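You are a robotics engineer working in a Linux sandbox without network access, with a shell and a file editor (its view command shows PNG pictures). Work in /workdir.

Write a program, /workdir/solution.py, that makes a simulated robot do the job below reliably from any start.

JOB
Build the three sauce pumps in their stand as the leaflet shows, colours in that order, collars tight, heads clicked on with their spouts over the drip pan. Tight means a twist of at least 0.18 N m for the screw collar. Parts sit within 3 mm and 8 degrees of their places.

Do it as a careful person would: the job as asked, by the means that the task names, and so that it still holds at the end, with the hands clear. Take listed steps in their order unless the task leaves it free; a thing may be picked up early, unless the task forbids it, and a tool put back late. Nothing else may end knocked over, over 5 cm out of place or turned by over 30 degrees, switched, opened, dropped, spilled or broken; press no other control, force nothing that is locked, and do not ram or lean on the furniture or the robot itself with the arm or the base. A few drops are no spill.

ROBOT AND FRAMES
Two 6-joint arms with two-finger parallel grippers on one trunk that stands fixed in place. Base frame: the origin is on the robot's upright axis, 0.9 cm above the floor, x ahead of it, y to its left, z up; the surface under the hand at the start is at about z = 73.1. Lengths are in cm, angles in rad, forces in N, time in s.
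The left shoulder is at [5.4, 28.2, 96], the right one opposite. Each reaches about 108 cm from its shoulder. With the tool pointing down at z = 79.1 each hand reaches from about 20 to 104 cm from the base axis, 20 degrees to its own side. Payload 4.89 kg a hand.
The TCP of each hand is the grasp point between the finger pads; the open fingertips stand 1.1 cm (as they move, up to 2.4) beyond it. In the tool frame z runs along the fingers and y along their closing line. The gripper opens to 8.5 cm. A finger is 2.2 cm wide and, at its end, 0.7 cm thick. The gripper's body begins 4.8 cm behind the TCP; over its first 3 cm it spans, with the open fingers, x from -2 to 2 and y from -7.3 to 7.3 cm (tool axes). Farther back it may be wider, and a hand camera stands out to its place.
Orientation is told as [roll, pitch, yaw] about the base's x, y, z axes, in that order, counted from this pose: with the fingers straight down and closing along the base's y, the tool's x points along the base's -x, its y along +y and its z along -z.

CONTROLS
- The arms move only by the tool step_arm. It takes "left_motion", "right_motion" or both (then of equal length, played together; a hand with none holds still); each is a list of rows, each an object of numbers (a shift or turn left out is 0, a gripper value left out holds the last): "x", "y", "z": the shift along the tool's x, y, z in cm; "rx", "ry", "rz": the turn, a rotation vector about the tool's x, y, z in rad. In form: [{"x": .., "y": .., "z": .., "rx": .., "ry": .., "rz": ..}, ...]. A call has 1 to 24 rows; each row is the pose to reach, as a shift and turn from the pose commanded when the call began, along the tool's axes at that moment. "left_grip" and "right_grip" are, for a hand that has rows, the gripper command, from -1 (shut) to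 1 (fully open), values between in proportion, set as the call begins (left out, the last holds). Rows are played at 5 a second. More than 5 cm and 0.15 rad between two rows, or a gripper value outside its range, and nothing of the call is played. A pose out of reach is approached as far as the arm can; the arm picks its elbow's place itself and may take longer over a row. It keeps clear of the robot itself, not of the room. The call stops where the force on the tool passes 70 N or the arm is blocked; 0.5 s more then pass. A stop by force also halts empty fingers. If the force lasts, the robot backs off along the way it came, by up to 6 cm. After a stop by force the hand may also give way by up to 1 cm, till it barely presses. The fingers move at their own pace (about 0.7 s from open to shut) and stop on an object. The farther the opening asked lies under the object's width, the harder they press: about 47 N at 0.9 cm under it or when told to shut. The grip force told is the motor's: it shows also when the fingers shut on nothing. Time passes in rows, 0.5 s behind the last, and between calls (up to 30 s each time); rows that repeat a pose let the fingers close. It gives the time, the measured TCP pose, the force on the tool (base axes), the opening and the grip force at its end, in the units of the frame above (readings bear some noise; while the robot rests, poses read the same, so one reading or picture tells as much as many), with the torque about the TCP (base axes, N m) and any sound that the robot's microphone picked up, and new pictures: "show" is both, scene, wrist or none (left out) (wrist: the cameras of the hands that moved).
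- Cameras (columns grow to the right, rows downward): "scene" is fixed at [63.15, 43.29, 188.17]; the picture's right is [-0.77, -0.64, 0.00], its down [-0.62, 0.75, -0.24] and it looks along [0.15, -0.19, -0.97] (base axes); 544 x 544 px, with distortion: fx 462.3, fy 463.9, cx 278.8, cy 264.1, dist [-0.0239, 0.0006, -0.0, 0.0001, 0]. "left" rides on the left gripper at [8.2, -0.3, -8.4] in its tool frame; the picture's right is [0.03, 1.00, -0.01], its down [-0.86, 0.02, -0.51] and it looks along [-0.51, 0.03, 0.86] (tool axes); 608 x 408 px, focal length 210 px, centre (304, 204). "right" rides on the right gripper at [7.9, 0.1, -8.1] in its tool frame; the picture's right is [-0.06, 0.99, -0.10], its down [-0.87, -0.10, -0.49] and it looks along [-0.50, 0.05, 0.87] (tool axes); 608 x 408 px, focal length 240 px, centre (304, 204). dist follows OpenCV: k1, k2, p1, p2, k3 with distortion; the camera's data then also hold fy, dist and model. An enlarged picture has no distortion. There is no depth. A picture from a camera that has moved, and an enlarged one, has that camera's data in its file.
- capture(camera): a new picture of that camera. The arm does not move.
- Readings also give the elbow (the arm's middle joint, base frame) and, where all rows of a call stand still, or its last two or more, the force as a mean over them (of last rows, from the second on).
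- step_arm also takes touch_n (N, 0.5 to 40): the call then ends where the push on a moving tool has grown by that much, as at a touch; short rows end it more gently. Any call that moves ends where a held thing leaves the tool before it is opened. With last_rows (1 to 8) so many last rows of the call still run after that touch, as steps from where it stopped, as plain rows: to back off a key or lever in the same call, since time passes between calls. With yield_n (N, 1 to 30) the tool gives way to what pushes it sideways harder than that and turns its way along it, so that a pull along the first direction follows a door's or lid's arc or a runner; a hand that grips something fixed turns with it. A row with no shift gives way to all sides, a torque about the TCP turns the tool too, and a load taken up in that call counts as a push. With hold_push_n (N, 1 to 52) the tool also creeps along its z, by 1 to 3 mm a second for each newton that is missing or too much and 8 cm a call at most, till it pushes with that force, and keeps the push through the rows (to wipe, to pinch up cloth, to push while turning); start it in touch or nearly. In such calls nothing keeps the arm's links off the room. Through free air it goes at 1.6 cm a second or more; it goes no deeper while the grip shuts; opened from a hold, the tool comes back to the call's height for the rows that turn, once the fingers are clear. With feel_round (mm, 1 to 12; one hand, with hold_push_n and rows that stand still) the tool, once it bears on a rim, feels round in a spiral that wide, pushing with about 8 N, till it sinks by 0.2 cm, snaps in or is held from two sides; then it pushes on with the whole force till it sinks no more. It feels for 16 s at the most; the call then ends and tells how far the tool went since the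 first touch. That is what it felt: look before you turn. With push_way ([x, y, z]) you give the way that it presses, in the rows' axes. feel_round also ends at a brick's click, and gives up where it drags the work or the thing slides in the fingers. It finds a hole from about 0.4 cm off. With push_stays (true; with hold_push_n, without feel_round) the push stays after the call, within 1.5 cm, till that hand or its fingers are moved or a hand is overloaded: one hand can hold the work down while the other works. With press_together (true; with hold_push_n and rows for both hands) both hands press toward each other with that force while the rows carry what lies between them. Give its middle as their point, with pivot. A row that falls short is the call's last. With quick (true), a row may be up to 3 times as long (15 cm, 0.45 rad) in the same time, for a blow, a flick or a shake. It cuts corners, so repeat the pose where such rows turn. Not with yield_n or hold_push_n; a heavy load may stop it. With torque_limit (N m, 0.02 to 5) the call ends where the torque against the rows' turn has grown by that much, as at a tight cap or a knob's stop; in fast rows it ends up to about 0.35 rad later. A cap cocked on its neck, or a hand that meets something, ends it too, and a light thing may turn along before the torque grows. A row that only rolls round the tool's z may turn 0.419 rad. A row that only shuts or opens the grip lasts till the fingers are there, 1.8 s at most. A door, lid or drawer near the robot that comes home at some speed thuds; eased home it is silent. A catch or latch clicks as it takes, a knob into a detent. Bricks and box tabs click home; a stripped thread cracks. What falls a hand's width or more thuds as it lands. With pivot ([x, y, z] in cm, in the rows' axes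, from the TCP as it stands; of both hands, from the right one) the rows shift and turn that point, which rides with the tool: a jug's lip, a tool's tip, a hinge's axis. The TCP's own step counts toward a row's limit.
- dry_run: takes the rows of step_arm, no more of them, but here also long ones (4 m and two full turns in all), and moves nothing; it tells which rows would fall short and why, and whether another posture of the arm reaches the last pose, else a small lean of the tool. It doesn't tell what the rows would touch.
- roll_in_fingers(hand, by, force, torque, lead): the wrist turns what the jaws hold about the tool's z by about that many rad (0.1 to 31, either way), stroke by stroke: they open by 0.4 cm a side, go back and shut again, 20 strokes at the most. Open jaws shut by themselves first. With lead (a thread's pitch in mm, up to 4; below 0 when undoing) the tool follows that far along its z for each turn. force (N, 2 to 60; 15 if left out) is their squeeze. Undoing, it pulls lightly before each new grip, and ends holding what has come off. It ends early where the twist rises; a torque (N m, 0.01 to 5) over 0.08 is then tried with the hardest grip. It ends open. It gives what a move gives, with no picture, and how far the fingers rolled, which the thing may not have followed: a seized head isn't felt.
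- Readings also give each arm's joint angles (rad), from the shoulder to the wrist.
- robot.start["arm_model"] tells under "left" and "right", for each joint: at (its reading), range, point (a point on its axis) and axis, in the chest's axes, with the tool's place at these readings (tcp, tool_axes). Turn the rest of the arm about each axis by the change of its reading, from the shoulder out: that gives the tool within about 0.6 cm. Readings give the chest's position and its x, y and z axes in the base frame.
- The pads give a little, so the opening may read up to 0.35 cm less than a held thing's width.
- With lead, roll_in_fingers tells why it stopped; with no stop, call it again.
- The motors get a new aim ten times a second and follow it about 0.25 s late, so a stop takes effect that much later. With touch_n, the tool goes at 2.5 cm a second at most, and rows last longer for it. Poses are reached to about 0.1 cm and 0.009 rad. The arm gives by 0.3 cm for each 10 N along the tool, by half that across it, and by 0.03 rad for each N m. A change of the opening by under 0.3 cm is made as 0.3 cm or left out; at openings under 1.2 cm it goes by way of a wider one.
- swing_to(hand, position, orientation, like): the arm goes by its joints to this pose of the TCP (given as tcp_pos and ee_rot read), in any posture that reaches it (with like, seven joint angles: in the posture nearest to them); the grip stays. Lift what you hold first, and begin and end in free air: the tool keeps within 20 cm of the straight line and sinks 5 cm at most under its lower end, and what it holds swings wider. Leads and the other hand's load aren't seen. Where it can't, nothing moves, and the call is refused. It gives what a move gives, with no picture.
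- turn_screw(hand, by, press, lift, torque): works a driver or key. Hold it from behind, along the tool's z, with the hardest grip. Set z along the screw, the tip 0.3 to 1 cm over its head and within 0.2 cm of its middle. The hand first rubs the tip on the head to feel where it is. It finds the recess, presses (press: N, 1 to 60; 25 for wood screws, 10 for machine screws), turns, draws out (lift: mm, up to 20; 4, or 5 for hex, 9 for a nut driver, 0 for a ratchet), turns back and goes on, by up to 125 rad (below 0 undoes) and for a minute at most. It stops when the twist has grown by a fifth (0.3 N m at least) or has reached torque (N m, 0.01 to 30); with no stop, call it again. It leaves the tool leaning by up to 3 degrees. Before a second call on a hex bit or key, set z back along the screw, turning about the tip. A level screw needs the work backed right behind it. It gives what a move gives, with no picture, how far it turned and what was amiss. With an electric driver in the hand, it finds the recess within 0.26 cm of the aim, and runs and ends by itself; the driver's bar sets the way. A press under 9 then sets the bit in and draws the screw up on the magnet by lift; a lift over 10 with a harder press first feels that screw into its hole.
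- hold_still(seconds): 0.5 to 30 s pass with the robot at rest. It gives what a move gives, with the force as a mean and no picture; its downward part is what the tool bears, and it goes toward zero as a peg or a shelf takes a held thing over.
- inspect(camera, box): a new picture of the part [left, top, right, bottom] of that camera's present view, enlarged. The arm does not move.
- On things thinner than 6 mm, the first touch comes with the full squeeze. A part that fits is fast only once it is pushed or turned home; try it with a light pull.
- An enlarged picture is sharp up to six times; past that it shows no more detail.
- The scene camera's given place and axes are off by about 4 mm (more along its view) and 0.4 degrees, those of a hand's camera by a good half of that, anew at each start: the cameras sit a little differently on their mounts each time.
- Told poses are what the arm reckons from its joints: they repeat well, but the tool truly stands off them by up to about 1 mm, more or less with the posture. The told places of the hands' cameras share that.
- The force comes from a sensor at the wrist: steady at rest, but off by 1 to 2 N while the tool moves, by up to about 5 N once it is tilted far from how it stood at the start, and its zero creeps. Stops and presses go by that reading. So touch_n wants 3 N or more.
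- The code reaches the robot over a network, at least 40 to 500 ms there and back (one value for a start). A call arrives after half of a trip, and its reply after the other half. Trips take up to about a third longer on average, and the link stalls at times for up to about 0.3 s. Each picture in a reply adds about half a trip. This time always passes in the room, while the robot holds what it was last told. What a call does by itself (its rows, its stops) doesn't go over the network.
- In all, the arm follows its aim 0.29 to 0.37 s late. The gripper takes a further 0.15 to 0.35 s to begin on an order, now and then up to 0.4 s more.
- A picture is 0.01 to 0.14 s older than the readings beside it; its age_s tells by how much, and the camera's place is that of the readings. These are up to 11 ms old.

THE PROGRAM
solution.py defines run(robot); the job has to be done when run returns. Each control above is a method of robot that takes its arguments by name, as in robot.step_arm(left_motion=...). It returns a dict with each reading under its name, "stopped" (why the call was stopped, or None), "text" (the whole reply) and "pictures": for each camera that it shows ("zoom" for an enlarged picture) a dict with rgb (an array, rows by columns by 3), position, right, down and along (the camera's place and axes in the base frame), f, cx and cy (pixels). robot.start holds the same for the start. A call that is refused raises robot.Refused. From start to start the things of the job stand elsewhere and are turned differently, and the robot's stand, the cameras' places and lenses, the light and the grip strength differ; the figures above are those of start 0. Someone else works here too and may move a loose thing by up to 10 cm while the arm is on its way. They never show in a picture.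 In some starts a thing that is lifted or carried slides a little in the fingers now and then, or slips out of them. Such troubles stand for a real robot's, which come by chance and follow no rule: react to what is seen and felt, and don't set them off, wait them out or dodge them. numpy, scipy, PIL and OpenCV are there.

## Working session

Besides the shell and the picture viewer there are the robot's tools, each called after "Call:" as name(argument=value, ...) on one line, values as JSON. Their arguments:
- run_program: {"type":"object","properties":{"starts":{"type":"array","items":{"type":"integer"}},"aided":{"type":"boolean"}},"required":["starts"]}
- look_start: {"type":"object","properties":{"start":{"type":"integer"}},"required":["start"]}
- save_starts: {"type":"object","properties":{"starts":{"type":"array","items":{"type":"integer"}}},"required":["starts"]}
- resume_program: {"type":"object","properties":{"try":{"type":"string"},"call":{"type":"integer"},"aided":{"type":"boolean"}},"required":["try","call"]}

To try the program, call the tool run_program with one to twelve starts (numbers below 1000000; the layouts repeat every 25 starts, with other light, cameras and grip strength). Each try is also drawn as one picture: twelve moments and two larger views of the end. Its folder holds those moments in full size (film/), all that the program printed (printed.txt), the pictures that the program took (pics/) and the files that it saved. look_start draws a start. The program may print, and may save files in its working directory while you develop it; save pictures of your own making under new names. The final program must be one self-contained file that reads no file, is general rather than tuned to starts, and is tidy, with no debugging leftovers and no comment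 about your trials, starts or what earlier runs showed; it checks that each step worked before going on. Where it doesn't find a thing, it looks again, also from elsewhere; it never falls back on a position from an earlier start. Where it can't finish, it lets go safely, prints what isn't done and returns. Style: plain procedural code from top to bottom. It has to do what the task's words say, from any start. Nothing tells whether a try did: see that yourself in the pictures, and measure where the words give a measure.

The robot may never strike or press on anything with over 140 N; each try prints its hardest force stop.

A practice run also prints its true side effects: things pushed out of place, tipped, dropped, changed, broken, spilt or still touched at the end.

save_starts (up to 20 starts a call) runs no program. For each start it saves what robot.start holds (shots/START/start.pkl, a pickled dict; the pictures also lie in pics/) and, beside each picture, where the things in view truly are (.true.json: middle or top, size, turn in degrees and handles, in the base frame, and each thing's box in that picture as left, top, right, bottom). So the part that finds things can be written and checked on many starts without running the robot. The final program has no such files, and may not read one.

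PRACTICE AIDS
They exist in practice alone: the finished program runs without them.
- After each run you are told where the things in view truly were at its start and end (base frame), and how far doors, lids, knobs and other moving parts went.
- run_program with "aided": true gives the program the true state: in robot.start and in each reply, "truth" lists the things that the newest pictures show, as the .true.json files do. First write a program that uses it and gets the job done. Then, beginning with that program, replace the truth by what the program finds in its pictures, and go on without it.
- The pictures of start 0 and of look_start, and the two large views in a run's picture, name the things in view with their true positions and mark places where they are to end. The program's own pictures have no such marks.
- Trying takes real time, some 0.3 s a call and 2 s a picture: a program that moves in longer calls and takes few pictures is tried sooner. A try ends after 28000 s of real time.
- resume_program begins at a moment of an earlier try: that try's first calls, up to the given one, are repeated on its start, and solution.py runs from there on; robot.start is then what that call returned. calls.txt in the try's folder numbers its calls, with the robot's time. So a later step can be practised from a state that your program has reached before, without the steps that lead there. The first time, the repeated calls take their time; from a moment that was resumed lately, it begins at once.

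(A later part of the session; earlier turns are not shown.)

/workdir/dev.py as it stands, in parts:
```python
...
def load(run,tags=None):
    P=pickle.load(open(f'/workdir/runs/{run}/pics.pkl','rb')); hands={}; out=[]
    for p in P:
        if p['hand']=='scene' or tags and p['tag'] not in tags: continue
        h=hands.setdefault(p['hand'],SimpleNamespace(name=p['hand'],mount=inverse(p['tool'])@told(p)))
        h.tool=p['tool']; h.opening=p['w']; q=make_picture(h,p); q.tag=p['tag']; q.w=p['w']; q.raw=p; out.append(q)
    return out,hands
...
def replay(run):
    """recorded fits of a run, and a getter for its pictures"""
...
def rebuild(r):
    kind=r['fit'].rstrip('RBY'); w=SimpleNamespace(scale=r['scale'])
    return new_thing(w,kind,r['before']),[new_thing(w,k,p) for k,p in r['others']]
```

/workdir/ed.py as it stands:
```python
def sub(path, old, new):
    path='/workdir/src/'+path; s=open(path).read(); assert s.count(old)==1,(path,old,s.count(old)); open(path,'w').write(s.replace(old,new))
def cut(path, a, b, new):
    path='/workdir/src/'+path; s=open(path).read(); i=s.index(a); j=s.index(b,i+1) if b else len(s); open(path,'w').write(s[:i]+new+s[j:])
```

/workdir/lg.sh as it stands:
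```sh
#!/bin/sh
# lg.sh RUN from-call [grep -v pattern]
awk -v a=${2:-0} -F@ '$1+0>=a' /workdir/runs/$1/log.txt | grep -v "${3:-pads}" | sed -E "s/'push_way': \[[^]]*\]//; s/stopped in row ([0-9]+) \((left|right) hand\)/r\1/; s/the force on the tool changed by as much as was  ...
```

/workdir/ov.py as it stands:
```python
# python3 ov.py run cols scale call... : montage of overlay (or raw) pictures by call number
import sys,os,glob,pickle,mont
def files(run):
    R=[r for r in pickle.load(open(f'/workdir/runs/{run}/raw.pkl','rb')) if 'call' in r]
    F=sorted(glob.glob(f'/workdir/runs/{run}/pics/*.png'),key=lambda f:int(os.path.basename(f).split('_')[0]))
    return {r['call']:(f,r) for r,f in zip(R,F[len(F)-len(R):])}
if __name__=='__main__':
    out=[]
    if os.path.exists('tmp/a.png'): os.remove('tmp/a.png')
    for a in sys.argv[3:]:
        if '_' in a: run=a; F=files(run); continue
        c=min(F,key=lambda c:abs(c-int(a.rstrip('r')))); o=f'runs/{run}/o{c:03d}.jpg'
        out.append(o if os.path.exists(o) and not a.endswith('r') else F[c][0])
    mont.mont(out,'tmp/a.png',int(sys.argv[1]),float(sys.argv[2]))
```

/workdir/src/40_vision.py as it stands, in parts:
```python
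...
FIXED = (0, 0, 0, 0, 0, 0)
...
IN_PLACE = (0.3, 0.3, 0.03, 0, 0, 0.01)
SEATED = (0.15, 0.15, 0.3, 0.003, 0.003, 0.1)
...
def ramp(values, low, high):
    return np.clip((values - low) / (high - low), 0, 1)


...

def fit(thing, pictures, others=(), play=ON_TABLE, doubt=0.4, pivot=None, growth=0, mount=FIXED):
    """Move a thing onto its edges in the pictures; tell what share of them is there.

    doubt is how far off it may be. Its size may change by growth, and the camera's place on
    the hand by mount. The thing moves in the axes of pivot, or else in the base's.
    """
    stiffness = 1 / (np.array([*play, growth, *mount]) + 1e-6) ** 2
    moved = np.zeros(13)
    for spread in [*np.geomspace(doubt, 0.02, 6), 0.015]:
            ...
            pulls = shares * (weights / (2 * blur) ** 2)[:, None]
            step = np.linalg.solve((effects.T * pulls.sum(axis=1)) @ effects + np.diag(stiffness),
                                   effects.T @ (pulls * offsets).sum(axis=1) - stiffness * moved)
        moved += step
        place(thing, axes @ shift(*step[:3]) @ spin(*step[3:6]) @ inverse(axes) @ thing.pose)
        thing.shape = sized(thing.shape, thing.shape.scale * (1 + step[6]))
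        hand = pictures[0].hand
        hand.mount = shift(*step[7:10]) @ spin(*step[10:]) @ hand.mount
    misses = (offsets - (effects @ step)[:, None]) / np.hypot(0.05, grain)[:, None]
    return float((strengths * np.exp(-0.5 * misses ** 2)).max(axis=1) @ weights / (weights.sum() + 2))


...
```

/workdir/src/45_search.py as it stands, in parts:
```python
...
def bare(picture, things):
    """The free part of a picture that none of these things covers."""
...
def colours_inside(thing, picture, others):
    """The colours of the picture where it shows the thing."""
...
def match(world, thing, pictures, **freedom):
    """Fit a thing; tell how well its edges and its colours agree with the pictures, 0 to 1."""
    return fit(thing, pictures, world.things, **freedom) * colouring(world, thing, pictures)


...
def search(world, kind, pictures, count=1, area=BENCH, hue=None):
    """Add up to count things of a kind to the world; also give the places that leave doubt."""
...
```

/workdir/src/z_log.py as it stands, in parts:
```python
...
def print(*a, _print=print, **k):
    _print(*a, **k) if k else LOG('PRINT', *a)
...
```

View /workdir/tmp/a.png

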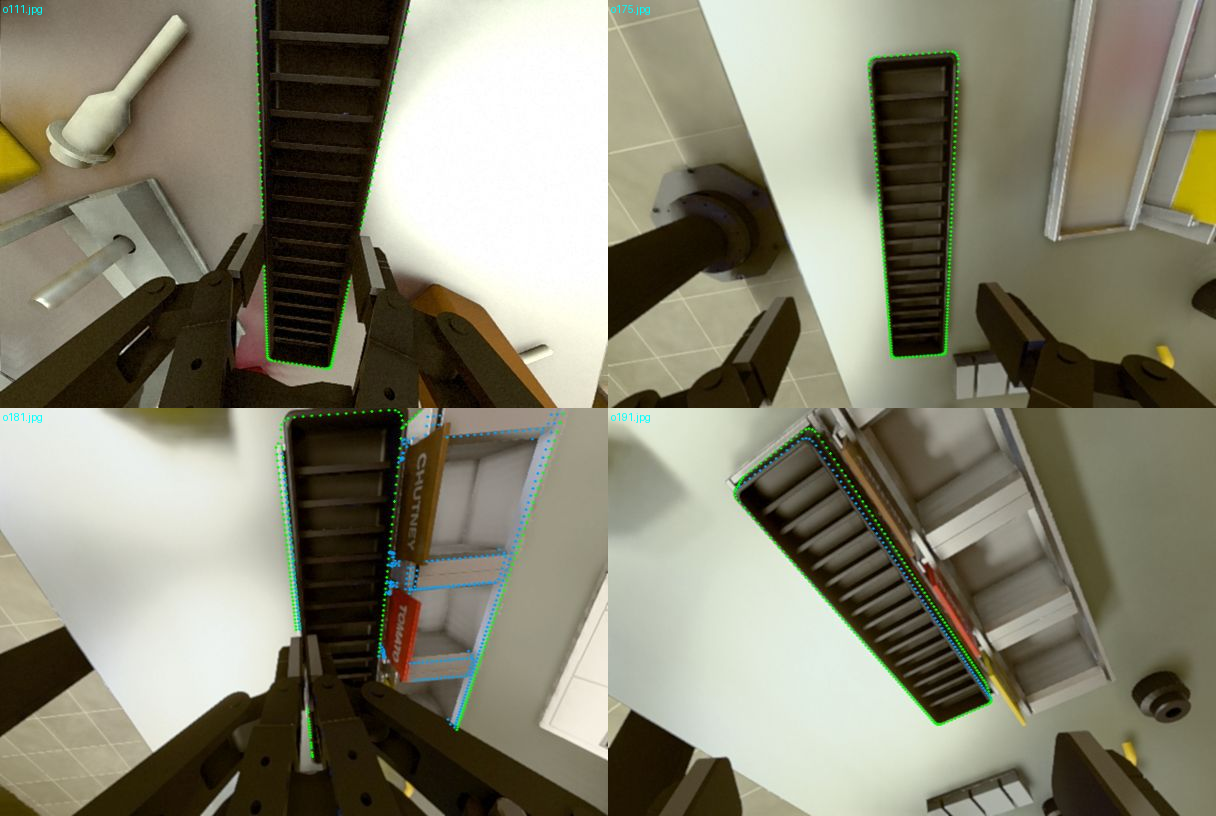

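```bash
cd /workdir && python3 - <<'E'
import glob,re
for d in sorted(glob.glob('runs/01[45]_start*')):
    out=[]
    for l in open(d+'/log.txt'):
        m=re.match(r'(\d+)@\d+\s+held (\w+) ([\d.]+) d \[([^\]]*)\] ([\d.]+)deg',l)
        if m:
            v=[float(x) for x in m[4].split()]
            if max(map(abs,v))>0.22 or float(m[5])>3: out.append(f'{m[1]} {m[2]} {m[3]} {v} {m[5]}')
        if 'slipped' in l: out.append(l.split('@')[0]+' SLIP')
    print(d[5:],' | '.join(out))
E
W=230 ./lg.sh 014_start1 193 | head -14; W=230 ./lg.sh 015_start3 199 | head -14; W=230 ./lg.sh 015_start8 290 | head -14
```

```text
014_start0 128 SLIP | 143 plateR 0.87 [0.05, 0.02, 0.49] 0.2
014_start1 264 SLIP | 476 headY 0.53 [0.03, -0.22, -0.38] 5.4 | 478 SLIP | 493 headY 0.73 [0.1, -0.0, -0.32] 4.2
014_start2 199 SLIP
014_start4 434 headR 0.62 [0.1, 0.09, -0.05] 4.5
014_start5 227 SLIP
014_start7 
014_start8 
014_start9 
015_start25 
015_start27 
015_start3 248 bottleY 0.83 [0.02, 0.01, 0.33] 0.1 | 297 SLIP | 424 plunger 0.73 [0.17, 0.01, -0.04] 3.3
015_start6 181 pan 0.72 [-0.17, -0.12, 0.36] 1.8
015_start8 270 SLIP | 293 pan 0.86 [-0.02, 0.08, 0.34] 1.1 | 525 SLIP
015_start9 111 pan 0.95 [0.05, -0.0, 0.43] 0.2
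194@540 fit pan 0.83 d [0. 0.05 0. ] 0.3deg [63.71 30.34 73.1 ] t0 y100
197@549 grasped w 0.29/0.19
200@555 held pan 0.81 d [-0.02 -0. -0.05] 0.8deg [79.65 25.91 77.66] t1 y89
200@555 fit stand 0.59 d [-0.05 -0.07 0.01] 0.1deg [83.93 25.87 73.12] t0 y-91
201@559 lowered pan 0.93
202@561 pushed 5 0.85 F4 clicks 0
203@565 ~ {hold_push_n: 5, , feel_round: 2} [77.24, 26.11, 77.74] F [-0.6, -0.7, 1.0] M [0.26, -0.12, 0.0] w 0.32 the left tool went since the first touch: [0.03, 0.08, -0.76] | r8: it sank and bears again, or is held from two sid
203@565 pushed 5 {feel_round: 2} 0.17 F1 clicks 0
204@567 pushed 5 0.17 F4 clicks 0
210@581 seat pan 0.70 d [0.23 -0.04 0.19] 0.2deg [79.84 25.9 74.01] t0 y89
211@582 == checkpoint bottle
211@582 PLAN bottleR 0s [88.48 71.54 73.09] t0 y79 left w5.2 take [88.48 71.54 81.86] t0 y169 leave [87.52 33.58 82.59] t0 y179 
213@587 fit bottleR 0.85 d [0.13 0.01 -0.02] 0.5deg [88.61 71.56 73.08] t0 y78 hue 0.13/0.06
216@596 grasped w 5.24/5.22
200@677 fit pan 0.72 d [-0.03 0.06 0. ] 0.3deg [77.97 -7.94 75.09] t0 y0
203@688 grasped w 0.26/0.19
206@695 held pan 0.82 d [-0.06 0.06 0. ] 1.1deg [73.67 18.12 79.47] t1 y90
206@695 fit stand 0.55 d [-0.09 -0.03 0. ] 0.2deg [77.94 18.02 74.94] t1 y-90
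207@700 lowered pan 0.97
208@703 pushed 5 0.96 F3 clicks 0
209@706 ~ {hold_push_n: 5, , feel_round: 2} [71.47, 17.87, 79.77] F [0.2, 0.1, 1.1] M [-0.02, 0.03, 0.01] w 0.26 the left tool went since the first touch: [0.11, 0.01, -0.57] | r8: it sank and bears again, or is held from two side
209@706 pushed 5 {feel_round: 2} 0.35 F1 clicks 0
210@709 pushed 5 0.35 F4 clicks 0
216@725 seat pan 0.39 d [-0.01 -0.22 0.04] 1.8deg [73.74 17.77 75.71] t1 y88
217@728 == checkpoint bottle
217@728 PLAN bottleB 0s [69.26 54.24 75.08] t0 y68 left w5.1 take [69.26 54.24 83.65] t180 y-112 leave [81.34 25.54 84.18] t179 y-180 
220@736 fit bottleB 0.68 d [-0.07 0.02 -0.02] 0.6deg [69.19 54.26 75.07] t0 y67 hue 0.59/0.59
223@746 grasped w 5.08/5.06
293@926 held pan 0.86 d [-0.02 0.08 0.34] 1.1deg [67.7 16.05 78.67] t1 y-90
293@926 fit stand 0.57 d [0.02 -0.03 0.01] 0.1deg [71.95 16.02 74.56] t0 y-90
295@930 held pan 0.85 d [0.02 0.02 0.1 ] 0.6deg [67.79 15.92 78.91] t1 y-90
295@930 fit stand 0.52 d [-0.06 0.01 0.03] 0.0deg [71.89 16.03 74.59] t0 y-90
296@935 lowered pan 0.56
297@938 pushed 5 0.54 F4 clicks 0
298@940 ~ {hold_push_n: 5, , feel_round: 2} [65.46, 16.03, 79.29] F [-1.1, -0.1, 0.7] M [0.13, -0.12, 0.08] w 0.28 the right tool went since the first touch: [0.01, 0.0, -0.72] | r8: it sank and bears again, or is held from two si
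298@940 pushed 5 {feel_round: 2} -0.13 F1 clicks 0
299@943 pushed 5 -0.13 F4 clicks 0
305@958 seat pan 0.71 d [0.08 -0.09 -0.07] 0.3deg [67.83 15.93 75.21] t0 y-90
306@960 == checkpoint bottle
306@960 PLAN bottleB 0s [66.39 42.3 74.53] t0 y79 left w5.0 take [66.39 42.3 83. ] t180 y169 leave [75.2 23.45 83.75] t180 y-180 
309@970 fit bottleB 0.59 d [-0.01 0.03 -0.02] 1.1deg [66.38 42.32 74.51] t0 y80 hue 0.56/0.51
312@980 grasped w 4.99/4.99
```

```bash
cd /workdir && python3 - <<'E'
import glob,re
for d in sorted(glob.glob('runs/015_start*')):
    if d.endswith('t9'): continue
    L=open(d+'/log.txt').read().split('\n'); out=[]
    for i,l in enumerate(L):
        m=re.search(r'best of (\d+)',l)
        if m:
            f=re.search(r'fit (\w+) ([\d.]+)',L[i+1]); out.append(('=' if m[1]=='1' else '')+f[2][1:])
        if 'FIND AGAIN' in l: out.append('\n  '+l.split('@')[0]+' '+l.split()[-1])
    print(d[5:],' '.join(out))
E
python3 ov.py 3 0.66 015_start8 529 531 533 537 548 550
```

```text
015_start25 
  71 pan .79 =.76 
  140 plateR .82 =.68 
  254 bottleB .19 .33 .19 .26 .00 .00 .10 .27 .53 .53 =.35 .00 .00 .00 .00 .00 .00 .44 .45 =.53 
  351 bottleY .78 =.84 
  406 barrel .38 .37 =.00 .30 .30 .19 .22 .29 .30 .30 .31 .29 .30 .30 .30 .18 .37 =.25 .26 .27 .22 .39 =.10 .30 .30 .30 .30 .23 .23 .36 .35 =.24 .29 .29 .45 .46 =.00 .48 .49 =.19 .27 .27
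015_start27 
  123 plateR .86 =.92 
  185 plateY .56 .79 =.85 
  256 bottleB .75 =.72 
  302 bottleY .78 =.79 
  339 barrel .71 =.79 
  438 plunger .55 .56 =.00 .59 .59 =.62 
  495 collar .22 .24 .19 .27 .08 .10 .43 .43 =.27 .10 .15 .58 .59 =.79 
  662 headY .82 =.84
015_start3 
  71 pan .81 =.76 
  154 plateY .64 .85 =.82 
  265 bottleR .80 =.85 
  299 barrel .72 =.83 
  334 barrel .86 =.86 
  444 plunger .54 .61 =.75
015_start6 
  103 plateB .46 .46 =.67 
  191 pan =.65 .67 =.73
015_start8 
  272 pan .81 =.83 
  345 bottleY .84 =.86 
  385 barrel .70 .70 =.78 
  420 barrel .74 =.81 
  476 plunger .30 .58 =.75 
  527 plunger .70 .74 =.23 .36 .45 =.45
```

View /workdir/tmp/a.png

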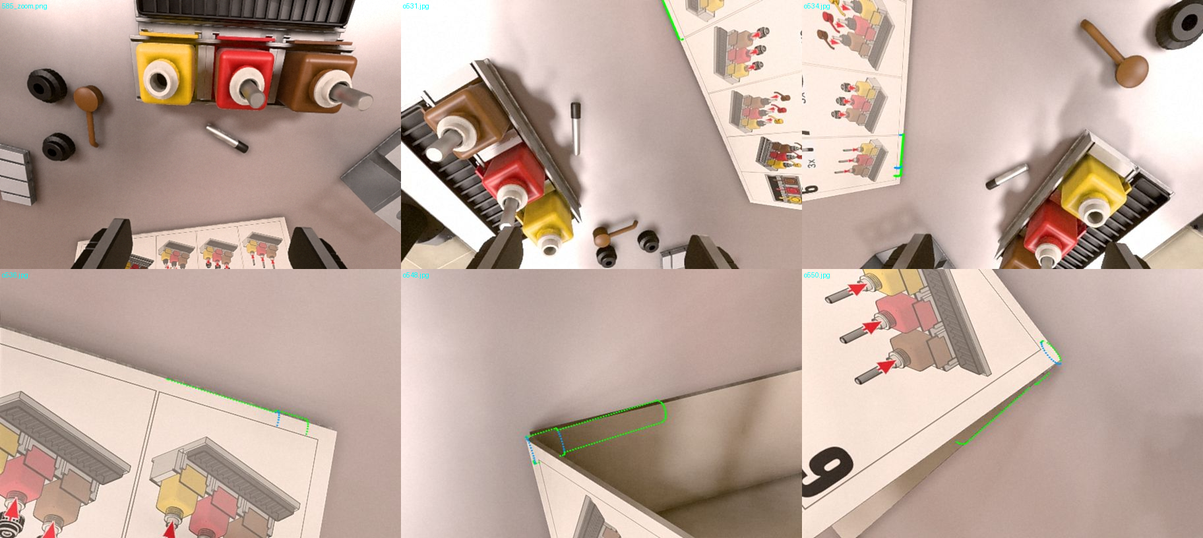

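```bash
cd /workdir && grep -E "fit stand|seat" runs/015_start3/log.txt | awk -F@ '$1>200{print $1}' | uniq | tr '\n' ' '; python3 ov.py 4 0.5 015_start3 213 216 226 248 269 290 293 327
```

```text
206 216 227 241 248 250 289 401 
```

View /workdir/tmp/a.png

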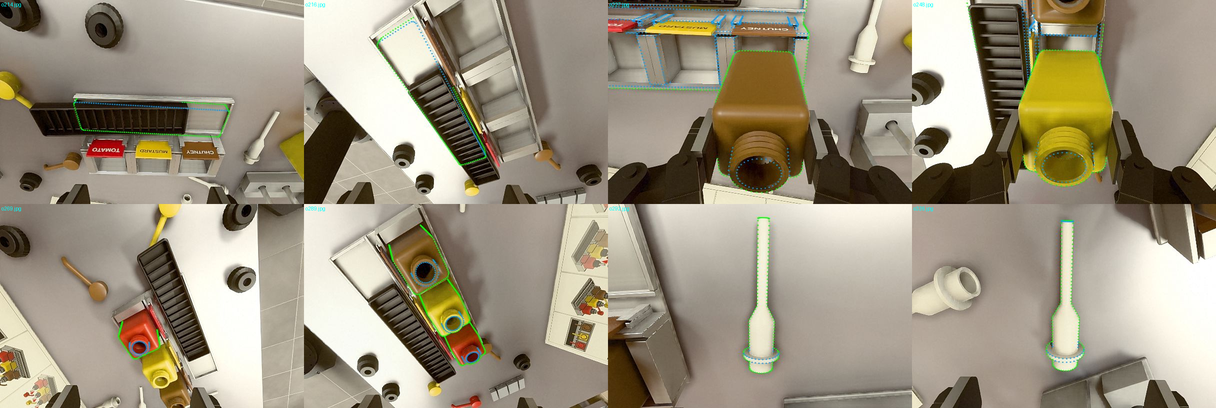

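```bash
cd /workdir && W=230 ./lg.sh 015_start3 196 | head -4; sed -n 197,216p runs/015_start3/calls.txt | tr '\n' ';'; python3 ov.py 2 1 015_start3 200 206
```

```text
196@663 seat plateR 0.72 d [-0.02 0.02 -0.03] 0.7deg [78. 10.54 77.26] t0 y90 hue 0.02/0.02
196@663 seat plateB 0.61 d [-0.01 0.01 -0.04] 0.6deg [77.98 25.57 77.29] t0 y90 hue 0.50/0.47
196@663 seat plateY 0.71 d [0. 0.1 -0. ] 1.0deg [77.98 18.15 77.3 ] t1 y-91 hue 0.84/0.76
197@666 == checkpoint pan
197 666.0 s step_arm;198 671.5 s step_arm;199 677.2 s step_arm;200 677.6 s inspect;201 681.1 s step_arm;202 684.9 s step_arm;203 687.9 s step_arm;204 690.0 s step_arm;205 695.0 s step_arm;206 695.4 s inspect;207 699.9 s step_arm;208 702.6 s step_arm;209 706.5 s step_arm;210 709.2 s step_arm;211 712.2 s step_arm;212 714.6 s step_arm;213 719.3 s step_arm;214 719.8 s inspect;215 725.1 s step_arm;216 725.6 s inspect;
```

View /workdir/tmp/a.png

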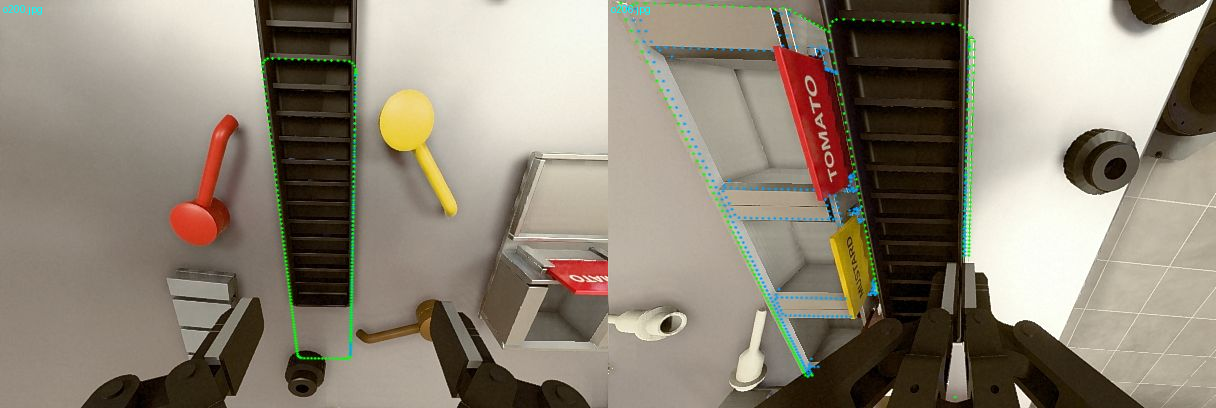

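```bash
cd /workdir && cp -r src old/src_ctx5 && python3 - <<'E'
from ed import *
sub('40_vision.py','''    misses = (offsets - (effects @ step)[:, None]) / np.hypot(0.05, grain)[:, None]
    return float((strengths * np.exp(-0.5 * misses ** 2)).max(axis=1) @ weights / (weights.sum() + 2))
''','''    misses = (offsets - (effects @ step)[:, None]) / np.hypot(0.05, grain)[:, None]
    return share_of((strengths * np.exp(-0.5 * misses ** 2)).max(axis=1), weights, effects[:, :3])
''')
sub('40_vision.py','''def fit(thing,''','''def share_of(found, weights, normals):
    """The share of edges that is found; less if the thing could slide along all of those."""
    share = found @ weights / (weights.sum() + 2)
    slack = 0.3 * np.eye(3)
    least = np.linalg.eigvals(np.linalg.solve((normals.T * weights) @ normals + slack,
                                              (normals.T * weights * found) @ normals + share * slack))
    global DBG; DBG = share, least.real.min()
    return float(share * ramp(least.real.min(), 0.0, 0.55 * share + 1e-6))


def fit(thing,''')
E
cat > t9.py <<'E'
from dev import *
import dev,sys,collections
out=[]
for run in sys.argv[1:]:
    R,pics,F=replay(run)
    for r in R:
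        if r['fit'] in('pads','leaflet') or r['share']<0.3: continue
        t,o=rebuild(r); t.pose=r['pose']; P=pics(r['calls'],r['mount'])
        fit(t,P,o,FIXED,0.03); out.append((run,r['calls'][-1],t.kind,'held' if r['held'] else 'seat' if r['play']==SEATED else 'under' if r['play']==IN_PLACE else 'loc' if r['play'] is None else 'fit',len(P),*dev.DBG))
pickle.dump(out,open(f'tmp/sh_{sys.argv[1]}.pkl','wb'))
E
export OMP_NUM_THREADS=1; time (python3 t9.py 014_start1 014_start4 014_start5 015_start25 015_start6 & python3 t9.py 015_start27 015_start3 015_start8 014_start7; wait)
cat > t9b.py <<'E'
import pickle,glob,collections,numpy as np
O=sum((pickle.load(open(f,'rb')) for f in glob.glob('tmp/sh_*.pkl')),[]); G=collections.defaultdict(list)
for o in O: G[o[3],o[2]].append(o)
for k in sorted(G):
    L=sorted(G[k],key=lambda o:o[6]/o[5]); print(k,len(L),'med %.2f %.2f'%(np.median([o[5] for o in L]),np.median([o[6] for o in L])),'min %.2f'%min(o[5] for o in L),' '.join('%s:%d %.2f/%.2f'%(o[0][2]+'_'+o[0][9:],o[1],o[6],o[5]) for o in L[:5] if o[6]/o[5]<.62))
E
python3 t9b.py
```

```text
('fit', 'barrel') 36 med 0.79 0.72 min 0.60 4_1:259 0.42/0.78 5_3:312 0.41/0.67
('fit', 'bottle') 77 med 0.82 0.77 min 0.60 5_8:309 0.31/0.60 5_3:220 0.39/0.68 5_25:246 0.37/0.64
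('fit', 'collar') 20 med 0.78 0.75 min 0.59 
('fit', 'head') 70 med 0.82 0.62 min 0.68 4_1:487 0.32/0.75 4_7:399 0.36/0.82 4_7:447 0.38/0.80 4_4:399 0.37/0.78 5_27:654 0.42/0.82
('fit', 'pan') 18 med 0.83 0.74 min 0.33 4_5:60 0.01/0.33 5_3:200 0.22/0.72
('fit', 'plate') 35 med 0.90 0.88 min 0.79 
('fit', 'plunger') 24 med 0.72 0.72 min 0.54 
('fit', 'rack') 1 med 0.83 0.80 min 0.83 
('fit', 'stand') 99 med 0.70 0.62 min 0.56 
('held', 'barrel') 27 med 0.78 0.74 min 0.71 
('held', 'bottle') 26 med 0.76 0.69 min 0.61 
('held', 'collar') 20 med 0.77 0.74 min 0.49 
('held', 'head') 25 med 0.82 0.63 min 0.57 4_4:436 0.33/0.61
('held', 'pan') 15 med 0.82 0.71 min 0.69 5_8:178 0.47/0.85
('held', 'plate') 30 med 0.86 0.84 min 0.78 
('held', 'plunger') 22 med 0.73 0.67 min 0.64 
('held', 'rack') 1 med 0.80 0.80 min 0.80 
('held', 'stand') 9 med 0.72 0.63 min 0.67 
('loc', 'barrel') 30 med 0.42 0.21 min 0.24 5_25:460 0.04/0.30 5_25:508 0.04/0.30 5_25:460 0.04/0.30 5_25:508 0.05/0.30 5_25:555 0.08/0.49
('loc', 'block') 4 med 0.31 0.13 min 0.26 4_1:29 0.08/0.29 4_4:29 0.08/0.26 4_5:29 0.17/0.33 4_7:29 0.20/0.35
('loc', 'bottle') 17 med 0.76 0.62 min 0.39 5_25:294 0.23/0.39
('loc', 'collar') 5 med 0.58 0.52 min 0.43 
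('loc', 'head') 2 med 0.83 0.74 min 0.82 
('loc', 'pan') 9 med 0.77 0.76 min 0.62 5_6:198 0.38/0.65
('loc', 'plate') 13 med 0.79 0.68 min 0.45 5_27:192 0.31/0.56
('loc', 'plunger') 16 med 0.58 0.32 min 0.30 5_8:534 0.09/0.70 5_8:534 0.13/0.73 5_8:483 0.10/0.30 5_8:545 0.21/0.43 5_3:451 0.31/0.61
('seat', 'barrel') 21 med 0.73 0.72 min 0.55 
('seat', 'bottle') 24 med 0.77 0.74 min 0.59 
('seat', 'collar') 12 med 0.62 0.54 min 0.52 
('seat', 'head') 12 med 0.76 0.72 min 0.59 
('seat', 'pan') 9 med 0.70 0.60 min 0.39 5_3:216 0.23/0.39 4_1:210 0.43/0.70
('seat', 'plate') 27 med 0.72 0.55 min 0.57 5_8:263 0.29/0.57 5_3:196 0.37/0.61 4_5:156 0.45/0.73
('seat', 'plunger') 18 med 0.53 0.43 min 0.39 
('under', 'barrel') 36 med 0.75 0.73 min 0.65 
('under', 'block') 5 med 0.61 0.56 min 0.59 
('under', 'bottle') 22 med 0.80 0.79 min 0.63 
('under', 'collar') 14 med 0.53 0.37 min 0.42 4_1:444 0.34/0.55
('under', 'stand') 61 med 0.68 0.62 min 0.52 
real	0m30.843s
user	0m57.558s
sys	0m0.642s
```

```bash
cd /workdir && python3 - <<'E'
from ed import *
sub('40_vision.py','''    global DBG; DBG = share, least.real.min()
    return float(share * ramp(least.real.min(), 0.0, 0.55 * share + 1e-6))''','''    return float(share * ramp(least.real.min() / (share + 1e-6), 0.18, 0.52))''')
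E
W=150 ./lg.sh 015_start25 254 "best of\|tumbled" | head -3;  W=150 ./lg.sh 015_start25 320 "best of\|tumbled" | head -9; python3 ov.py 3 0.66 015_start25 256r 258r 261 324 326 329
```

```text
254@715 FIND AGAIN bottleB
261@731 fit bottleB 0.19 d [0. 0. 0.] 0.0deg [74.08 57.33 75.59] t90 y-170 hue 0.49/0.51
261@731 fit bottleB 0.33 d [0. 0. 0.] 0.0deg [73.7 57.27 75.57] t90 y-173 hue 0.48/0.51
322@945 fit bottleB 0.44 d [0. 0. 0.] 0.0deg [73.61 57.21 75.49] t90 y-173 hue 0.48/0.51
322@945 fit bottleB 0.45 d [0. 0. 0.] 0.0deg [73.6 57.21 75.48] t90 y-173 hue 0.48/0.51
326@962 fit bottleB 0.53 d [0. 0. 0.] 0.0deg [73.68 57.25 75.6 ] t90 y-173 hue 0.46/0.51
326@962 found again bottleB [73.68 57.25 75.67] t90 y-173
326@962 PLAN bottleB 0s [73.68 57.25 75.67] t90 y-173 left w5.2 take [72.67 65.65 76.38] t135 y-83 leave [74.69 19.97 82.23] t135 y-180 
329@970 fit bottleB 0.67 d [0.01 -0.05 -0.01] 0.1deg [73.7 57.2 75.65] t90 y-173 hue 0.49/0.51
332@979 grasped w 5.20/5.21
336@991 held bottleB 0.66 d [-0.09 -0.01 0.03] 0.1deg [75.44 20.02 80.89] t1 y90 hue 0.51/0.51
336@991 fit stand 0.63 d [0.03 0.05 -0. ] 0.2deg [71.98 20. 73.05] t0 y-90
```

View /workdir/tmp/a.png

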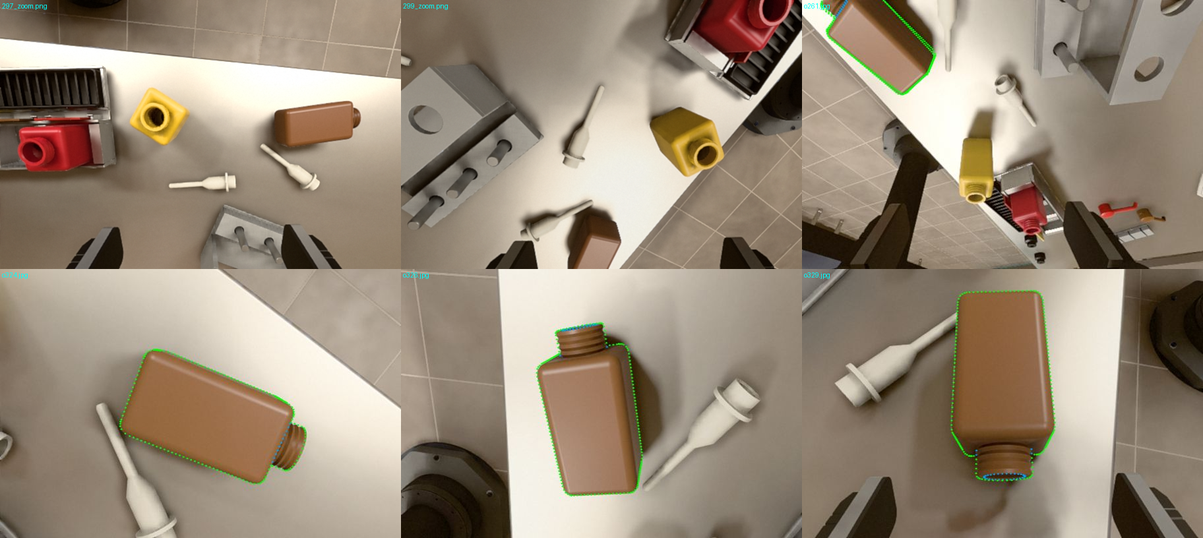

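```bash
cd /workdir && cat > t10.py <<'E'
from dev import *
import dev,sys,collections
for run in sys.argv[1:]:
    R,pics,F=replay(run); A=[];B=[];K=[];G=[]
    f=lambda c:np.stack([(c[...,0]-c[...,2])/(c[...,0]+.5),(c[...,0]-c[...,2])/(c[...,0]+.15)],-1)
    for r in R:
        if r['share']<0.3 or not(r['fit'].endswith('B') or r['fit'] in('collar','barrel')) or r['held'] or r['play'] in(SEATED,IN_PLACE): continue
        t,o=rebuild(r); t.pose=r['pose']
        for p in pics(r['calls'][-1:],r['mount']):
            c=colours_inside(t,p,o)
            if len(c)<20: continue
            (A if r['fit'].endswith('B') else K if t.kind=='collar' else G).append(np.median(f(c),0))
            m=cv2.erode(bare(p,o+[t]),np.ones((9,9)))>0
            if len(o)>20 and m.sum()>1000: B.append(np.percentile(f(p.colours[m][::20]),97,axis=0))
    s=lambda X,q:' '.join('%.2f/%.2f'%tuple(v) for v in np.percentile(X,q,axis=0)) if len(X) else '-'
    print(run,'brown',s(A,[0,50]),'bg',s(B,[50,100]),'black',s(K,[100]),'barrel',s(G,[100]))
E
export OMP_NUM_THREADS=1; python3 t10.py 014_start0 014_start1 014_start2 014_start4 014_start5 015_start25 015_start6 & python3 t10.py 015_start27 015_start3 015_start8 014_start7; wait
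```

```text
015_start27 brown 0.48/0.67 0.52/0.73 bg 0.08/0.11 0.16/0.25 black 0.18/0.39 barrel 0.06/0.08
015_start3 brown 0.39/0.63 0.40/0.64 bg 0.08/0.11 0.17/0.37 black - barrel 0.08/0.11
015_start8 brown 0.39/0.56 0.41/0.60 bg 0.07/0.10 0.15/0.34 black - barrel 0.07/0.09
014_start7 brown 0.44/0.62 0.44/0.65 bg 0.08/0.12 0.26/0.37 black 0.13/0.24 barrel -0.03/-0.04
014_start0 brown 0.53/0.62 0.53/0.62 bg 0.25/0.41 0.25/0.41 black - barrel -
014_start1 brown 0.45/0.64 0.45/0.69 bg 0.06/0.08 0.13/0.18 black 0.16/0.30 barrel 0.04/0.05
014_start2 brown 0.50/0.73 0.50/0.73 bg 0.02/0.03 0.02/0.03 black - barrel -
014_start4 brown 0.43/0.62 0.47/0.65 bg 0.05/0.07 0.10/0.13 black 0.14/0.26 barrel 0.05/0.06
014_start5 brown 0.46/0.62 0.48/0.69 bg 0.09/0.13 0.20/0.34 black 0.25/0.45 barrel 0.07/0.09
015_start25 brown 0.16/0.22 0.26/0.40 bg 0.12/0.18 0.23/0.42 black - barrel 0.03/0.04
015_start6 brown 0.33/0.44 0.39/0.60 bg 0.14/0.33 0.48/0.71 black - barrel -
```

```bash
cd /workdir && cat > t11.py <<'E'
from dev import *
for run in ('015_start25','015_start6'):
    R,pics,F=replay(run); n=0
    for r in R:
        if r['share']<0.3 or not r['fit'].endswith('B'): continue
        t,o=rebuild(r); t.pose=r['pose']; p=pics(r['calls'][-1:],r['mount'])[0]; c=np.median(colours_inside(t,p,o),0)
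        g=(cv2.GaussianBlur(p.rgb.astype(np.float32),(0,0),.9).mean((0,1))/p.colours.mean((0,1))); n+=1
        if n%2: print(run[-2:],r['calls'][-1],p.hand.name,r['fit'],'%.2f'%r['share'],(c*g).round(),g.round(),'%.2f'%((c[0]-c[2])/(c[0]+.5)))
E
python3 t11.py; ls shots | head -50 | tr '\n' ' '
```

```text
25 182 right plateB 0.85 [39. 22.  5.] [112.  97.  75.] 0.34
25 211 right plateB 0.61 [66. 41. 13.] [128. 117. 100.] 0.38
25 261 left bottleB 0.33 [150. 106.  79.] [143. 128. 112.] 0.22
25 290 left bottleB 0.53 [145. 102.  82.] [164. 146. 126.] 0.17
25 322 left bottleB 0.44 [64. 38. 17.] [125. 113.  99.] 0.34
25 326 left bottleB 0.53 [134.  91.  62.] [141. 124. 108.] 0.26
25 336 left bottleB 0.66 [76. 44. 14.] [113. 100.  84.] 0.43
t6 95 left plateB 0.82 [68. 46. 12.] [99. 96. 73.] 0.44
t6 110 left plateB 0.46 [44. 31.  7.] [121. 120.  99.] 0.34
t6 117 right plateB 0.87 [74. 42.  0.] [109. 107.  83.] 0.57
t6 130 left plateB 0.87 [89. 54.  0.] [106. 108.  86.] 0.62
t6 172 left plateB 0.60 [90. 60. 24.] [153. 152. 123.] 0.36
0 1 10 11 12 2 3 4 5 6 7 8 9 
```

```bash
cd /workdir && for d in runs/01[0-5]_start*; do [ -f $d/log.txt ] && python3 - $d <<'E'
import sys,re
L=open(sys.argv[1]+'/log.txt').read().split('\n')
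for i,l in enumerate(L):
    if 'slipped' in l and 'PRINT' in l:
        p=[x for x in L[:i] if 'PLAN' in x][-1]; g=[x for x in L[:i] if 'grasped' in x][-1]; s=L[i-1]
        t=lambda x:int(re.match(r'\d+@(\d+)',x)[1])
        r=lambda x:[round(float(v)) for v in re.findall(r'-?[\d.]+',x)]
        f=[x for x in L[i:] if 'found again' in x or 'CRASH' in x][:1]
        print(sys.argv[1][5:],p.split()[2],'dt',t(l)-t(g),'take',r(re.search(r'take \[([^\]]*)',p)[1]),'leave',r(re.search(r'leave \[([^\]]*)',p)[1]),'at',r(re.search(r'\} \[([^\]]*)',s)[1]) if '~' in s else '?',re.findall(r'row \d+',s),'->',re.sub(' +',' ',f[0].split(' ',1)[1])[-36:] if f else '')
E
done
```

```text
014_start0 plateR dt 5 take [95, -13, 78] leave [71, 28, 80] at [79, 15, 85] ['row 12'] -> ain plateR [83.13 9.61 73.51] t0 y99
014_start1 barrel dt 4 take [77, 75, 76] leave [86, 34, 87] at [79, 69, 92] ['row 7'] -> in barrel [72.4 77.08 73.52] t83 y62
014_start1 headY dt 8 take [101, -3, 77] leave [80, 5, 77] at [80, 5, 77] ['row 8'] -> in headY [86.65 6.27 72.98] t0 y-100
014_start2 pan dt 6 take [84, -5, 79] leave [69, 18, 80] at [69, 18, 89] ['row 12'] -> 97 RuntimeError: a pan was not found
014_start5 barrel dt 2 take [83, 70, 77] leave [88, 36, 88] at [83, 70, 80] ['row 5'] ->  barrel [78.16 58.18 73.23] t84 y170
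015_start3 barrel dt 5 take [83, 37, 78] leave [78, 47, 78] at [78, 47, 81] ['row 11'] ->  barrel [69.95 37.27 75.5 ] t83 y170
015_start8 pan dt 2 take [85, -24, 78] leave [65, 16, 79] at [85, -24, 81] ['row 5'] -> in pan [ 84.56 -25.18 74.53] t0 y148
015_start8 plunger dt 7 take [90, 51, 83] leave [75, 9, 91] at [85, 12, 88] ['row 18'] -> plunger [98.44 27.42 75.22] t91 y-84
```

```bash
cd /workdir && W=170 ./lg.sh 015_start27 476 "best of\|tumbled" | head -14; W=170 ./lg.sh 015_start27 550 "best of\|tumbled" | head -16; python3 ov.py 3 0.66 015_start27 491 572 573
```

```text
480@1318 seat plunger 0.60 d [-0.12 0.03 -0.02] 0.1deg [73.23 10.39 84.27] t0 y71
480@1318 seat plunger 0.54 d [0.08 0. -0. ] 0.1deg [73.23 17.94 84.28] t0 y-94
480@1318 seat plunger 0.60 d [0.04 0.01 -0.03] 0.3deg [73.24 25.61 84.25] t0 y-94
481@1320 == checkpoint collar
481@1320 PLAN collar 1s [74.35 -37.19 74.87] t0 y-1 left w3.9 take [73.75 -36.13 77.13] t135 y-61 leave [74.07 26.45 87.25] t135 y-136 
484@1330 fit collar 0.74 d [-0.14 -0.02 0.02] 0.5deg [74.21 -37.21 74.89] t0 y-1
487@1338 grasped w 3.96/3.93
491@1350 held collar 0.64 d [0.06 0.02 -0.04] 0.9deg [73.23 25.6 94.43] t1 y-76
491@1350 fit barrel 0.00 d [0. 0. 0.] 0.0deg [73.2 25.6 77.03] t0 y-46
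491@1350 PRINT the barrel is not seen under the collar; trying again
492@1352 DROP collar 2/43 [74.5 24.83 94.38] t4 y-73 h19.4
493@1354 PRINT dropped
495@1358 FIND AGAIN collar
502@1375 fit collar 0.22 d [0. 0. 0.] 0.0deg [78.94 10.8 76.62] t90 y-101
550@1531 fit collar 0.79 d [0. 0. 0.] 0.0deg [102.69 1.31 76.92] t90 y116
550@1531 found again collar [102.69 1.31 76.84] t90 y116
550@1531 PLAN collar 37s [102.69 1.31 76.84] t90 y116 right w3.9 take [102.23 1.11 78.19] t135 y-153 leave [86. 8.52 78.19] t135 y-90 VIA
553@1572 fit collar 0.68 d [-0.08 -0.06 0.06] 0.2deg [102.61 1.25 76.89] t90 y116
556@1580 grasped w 3.96/3.93
559@1586 held collar 0.87 d [-0.01 -0.02 0.02] 0.2deg [86.02 9.01 79.32] t90 y180
563@1594 PLAN collar 1s [86. 9.03 76.84] t90 y180 left w3.9 take [86. 10.93 78.33] t150 y-90 leave [71.75 25.24 86.89] t120 y-166 
566@1605 fit collar 0.84 d [-0.56 -0.1 0. ] 1.5deg [85.46 8.93 76.84] t90 y-179
569@1614 grasped w 3.84/3.93
572@1620 held collar 0.81 d [-0.08 -0.02 0.08] 0.3deg [73.26 25.61 94.42] t0 y104
572@1620 fit barrel 0.72 d [0.05 0.04 0.01] 0.0deg [73.25 25.65 77.04] t0 y-46
574@1629 lowered collar 0.85
575@1631 pushed 8 0.85 F9 clicks 0
578@1706 ~ {hand: left, by: 20, force: 25, torque: 0.3, lead: 3.8} [73.32, 25.54, 87.55] F [-0.1, -0.2, -0.2] M [0.04, 0.0, 0.01] w 5.71 fingers rolled: 13.701 | strokes:
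580@1710 PLAN collar 1s [73.65 -20.87 74.87] t0 y0 left w3.9 take [73.26 -20.65 77.57] t165 y150 leave [72.71 17.94 87.7 ] t165 y-180 
582@1715 fit collar 0.76 d [-0.05 0. 0.02] 2.5deg [73.6 -20.87 74.89] t0 y-2
```

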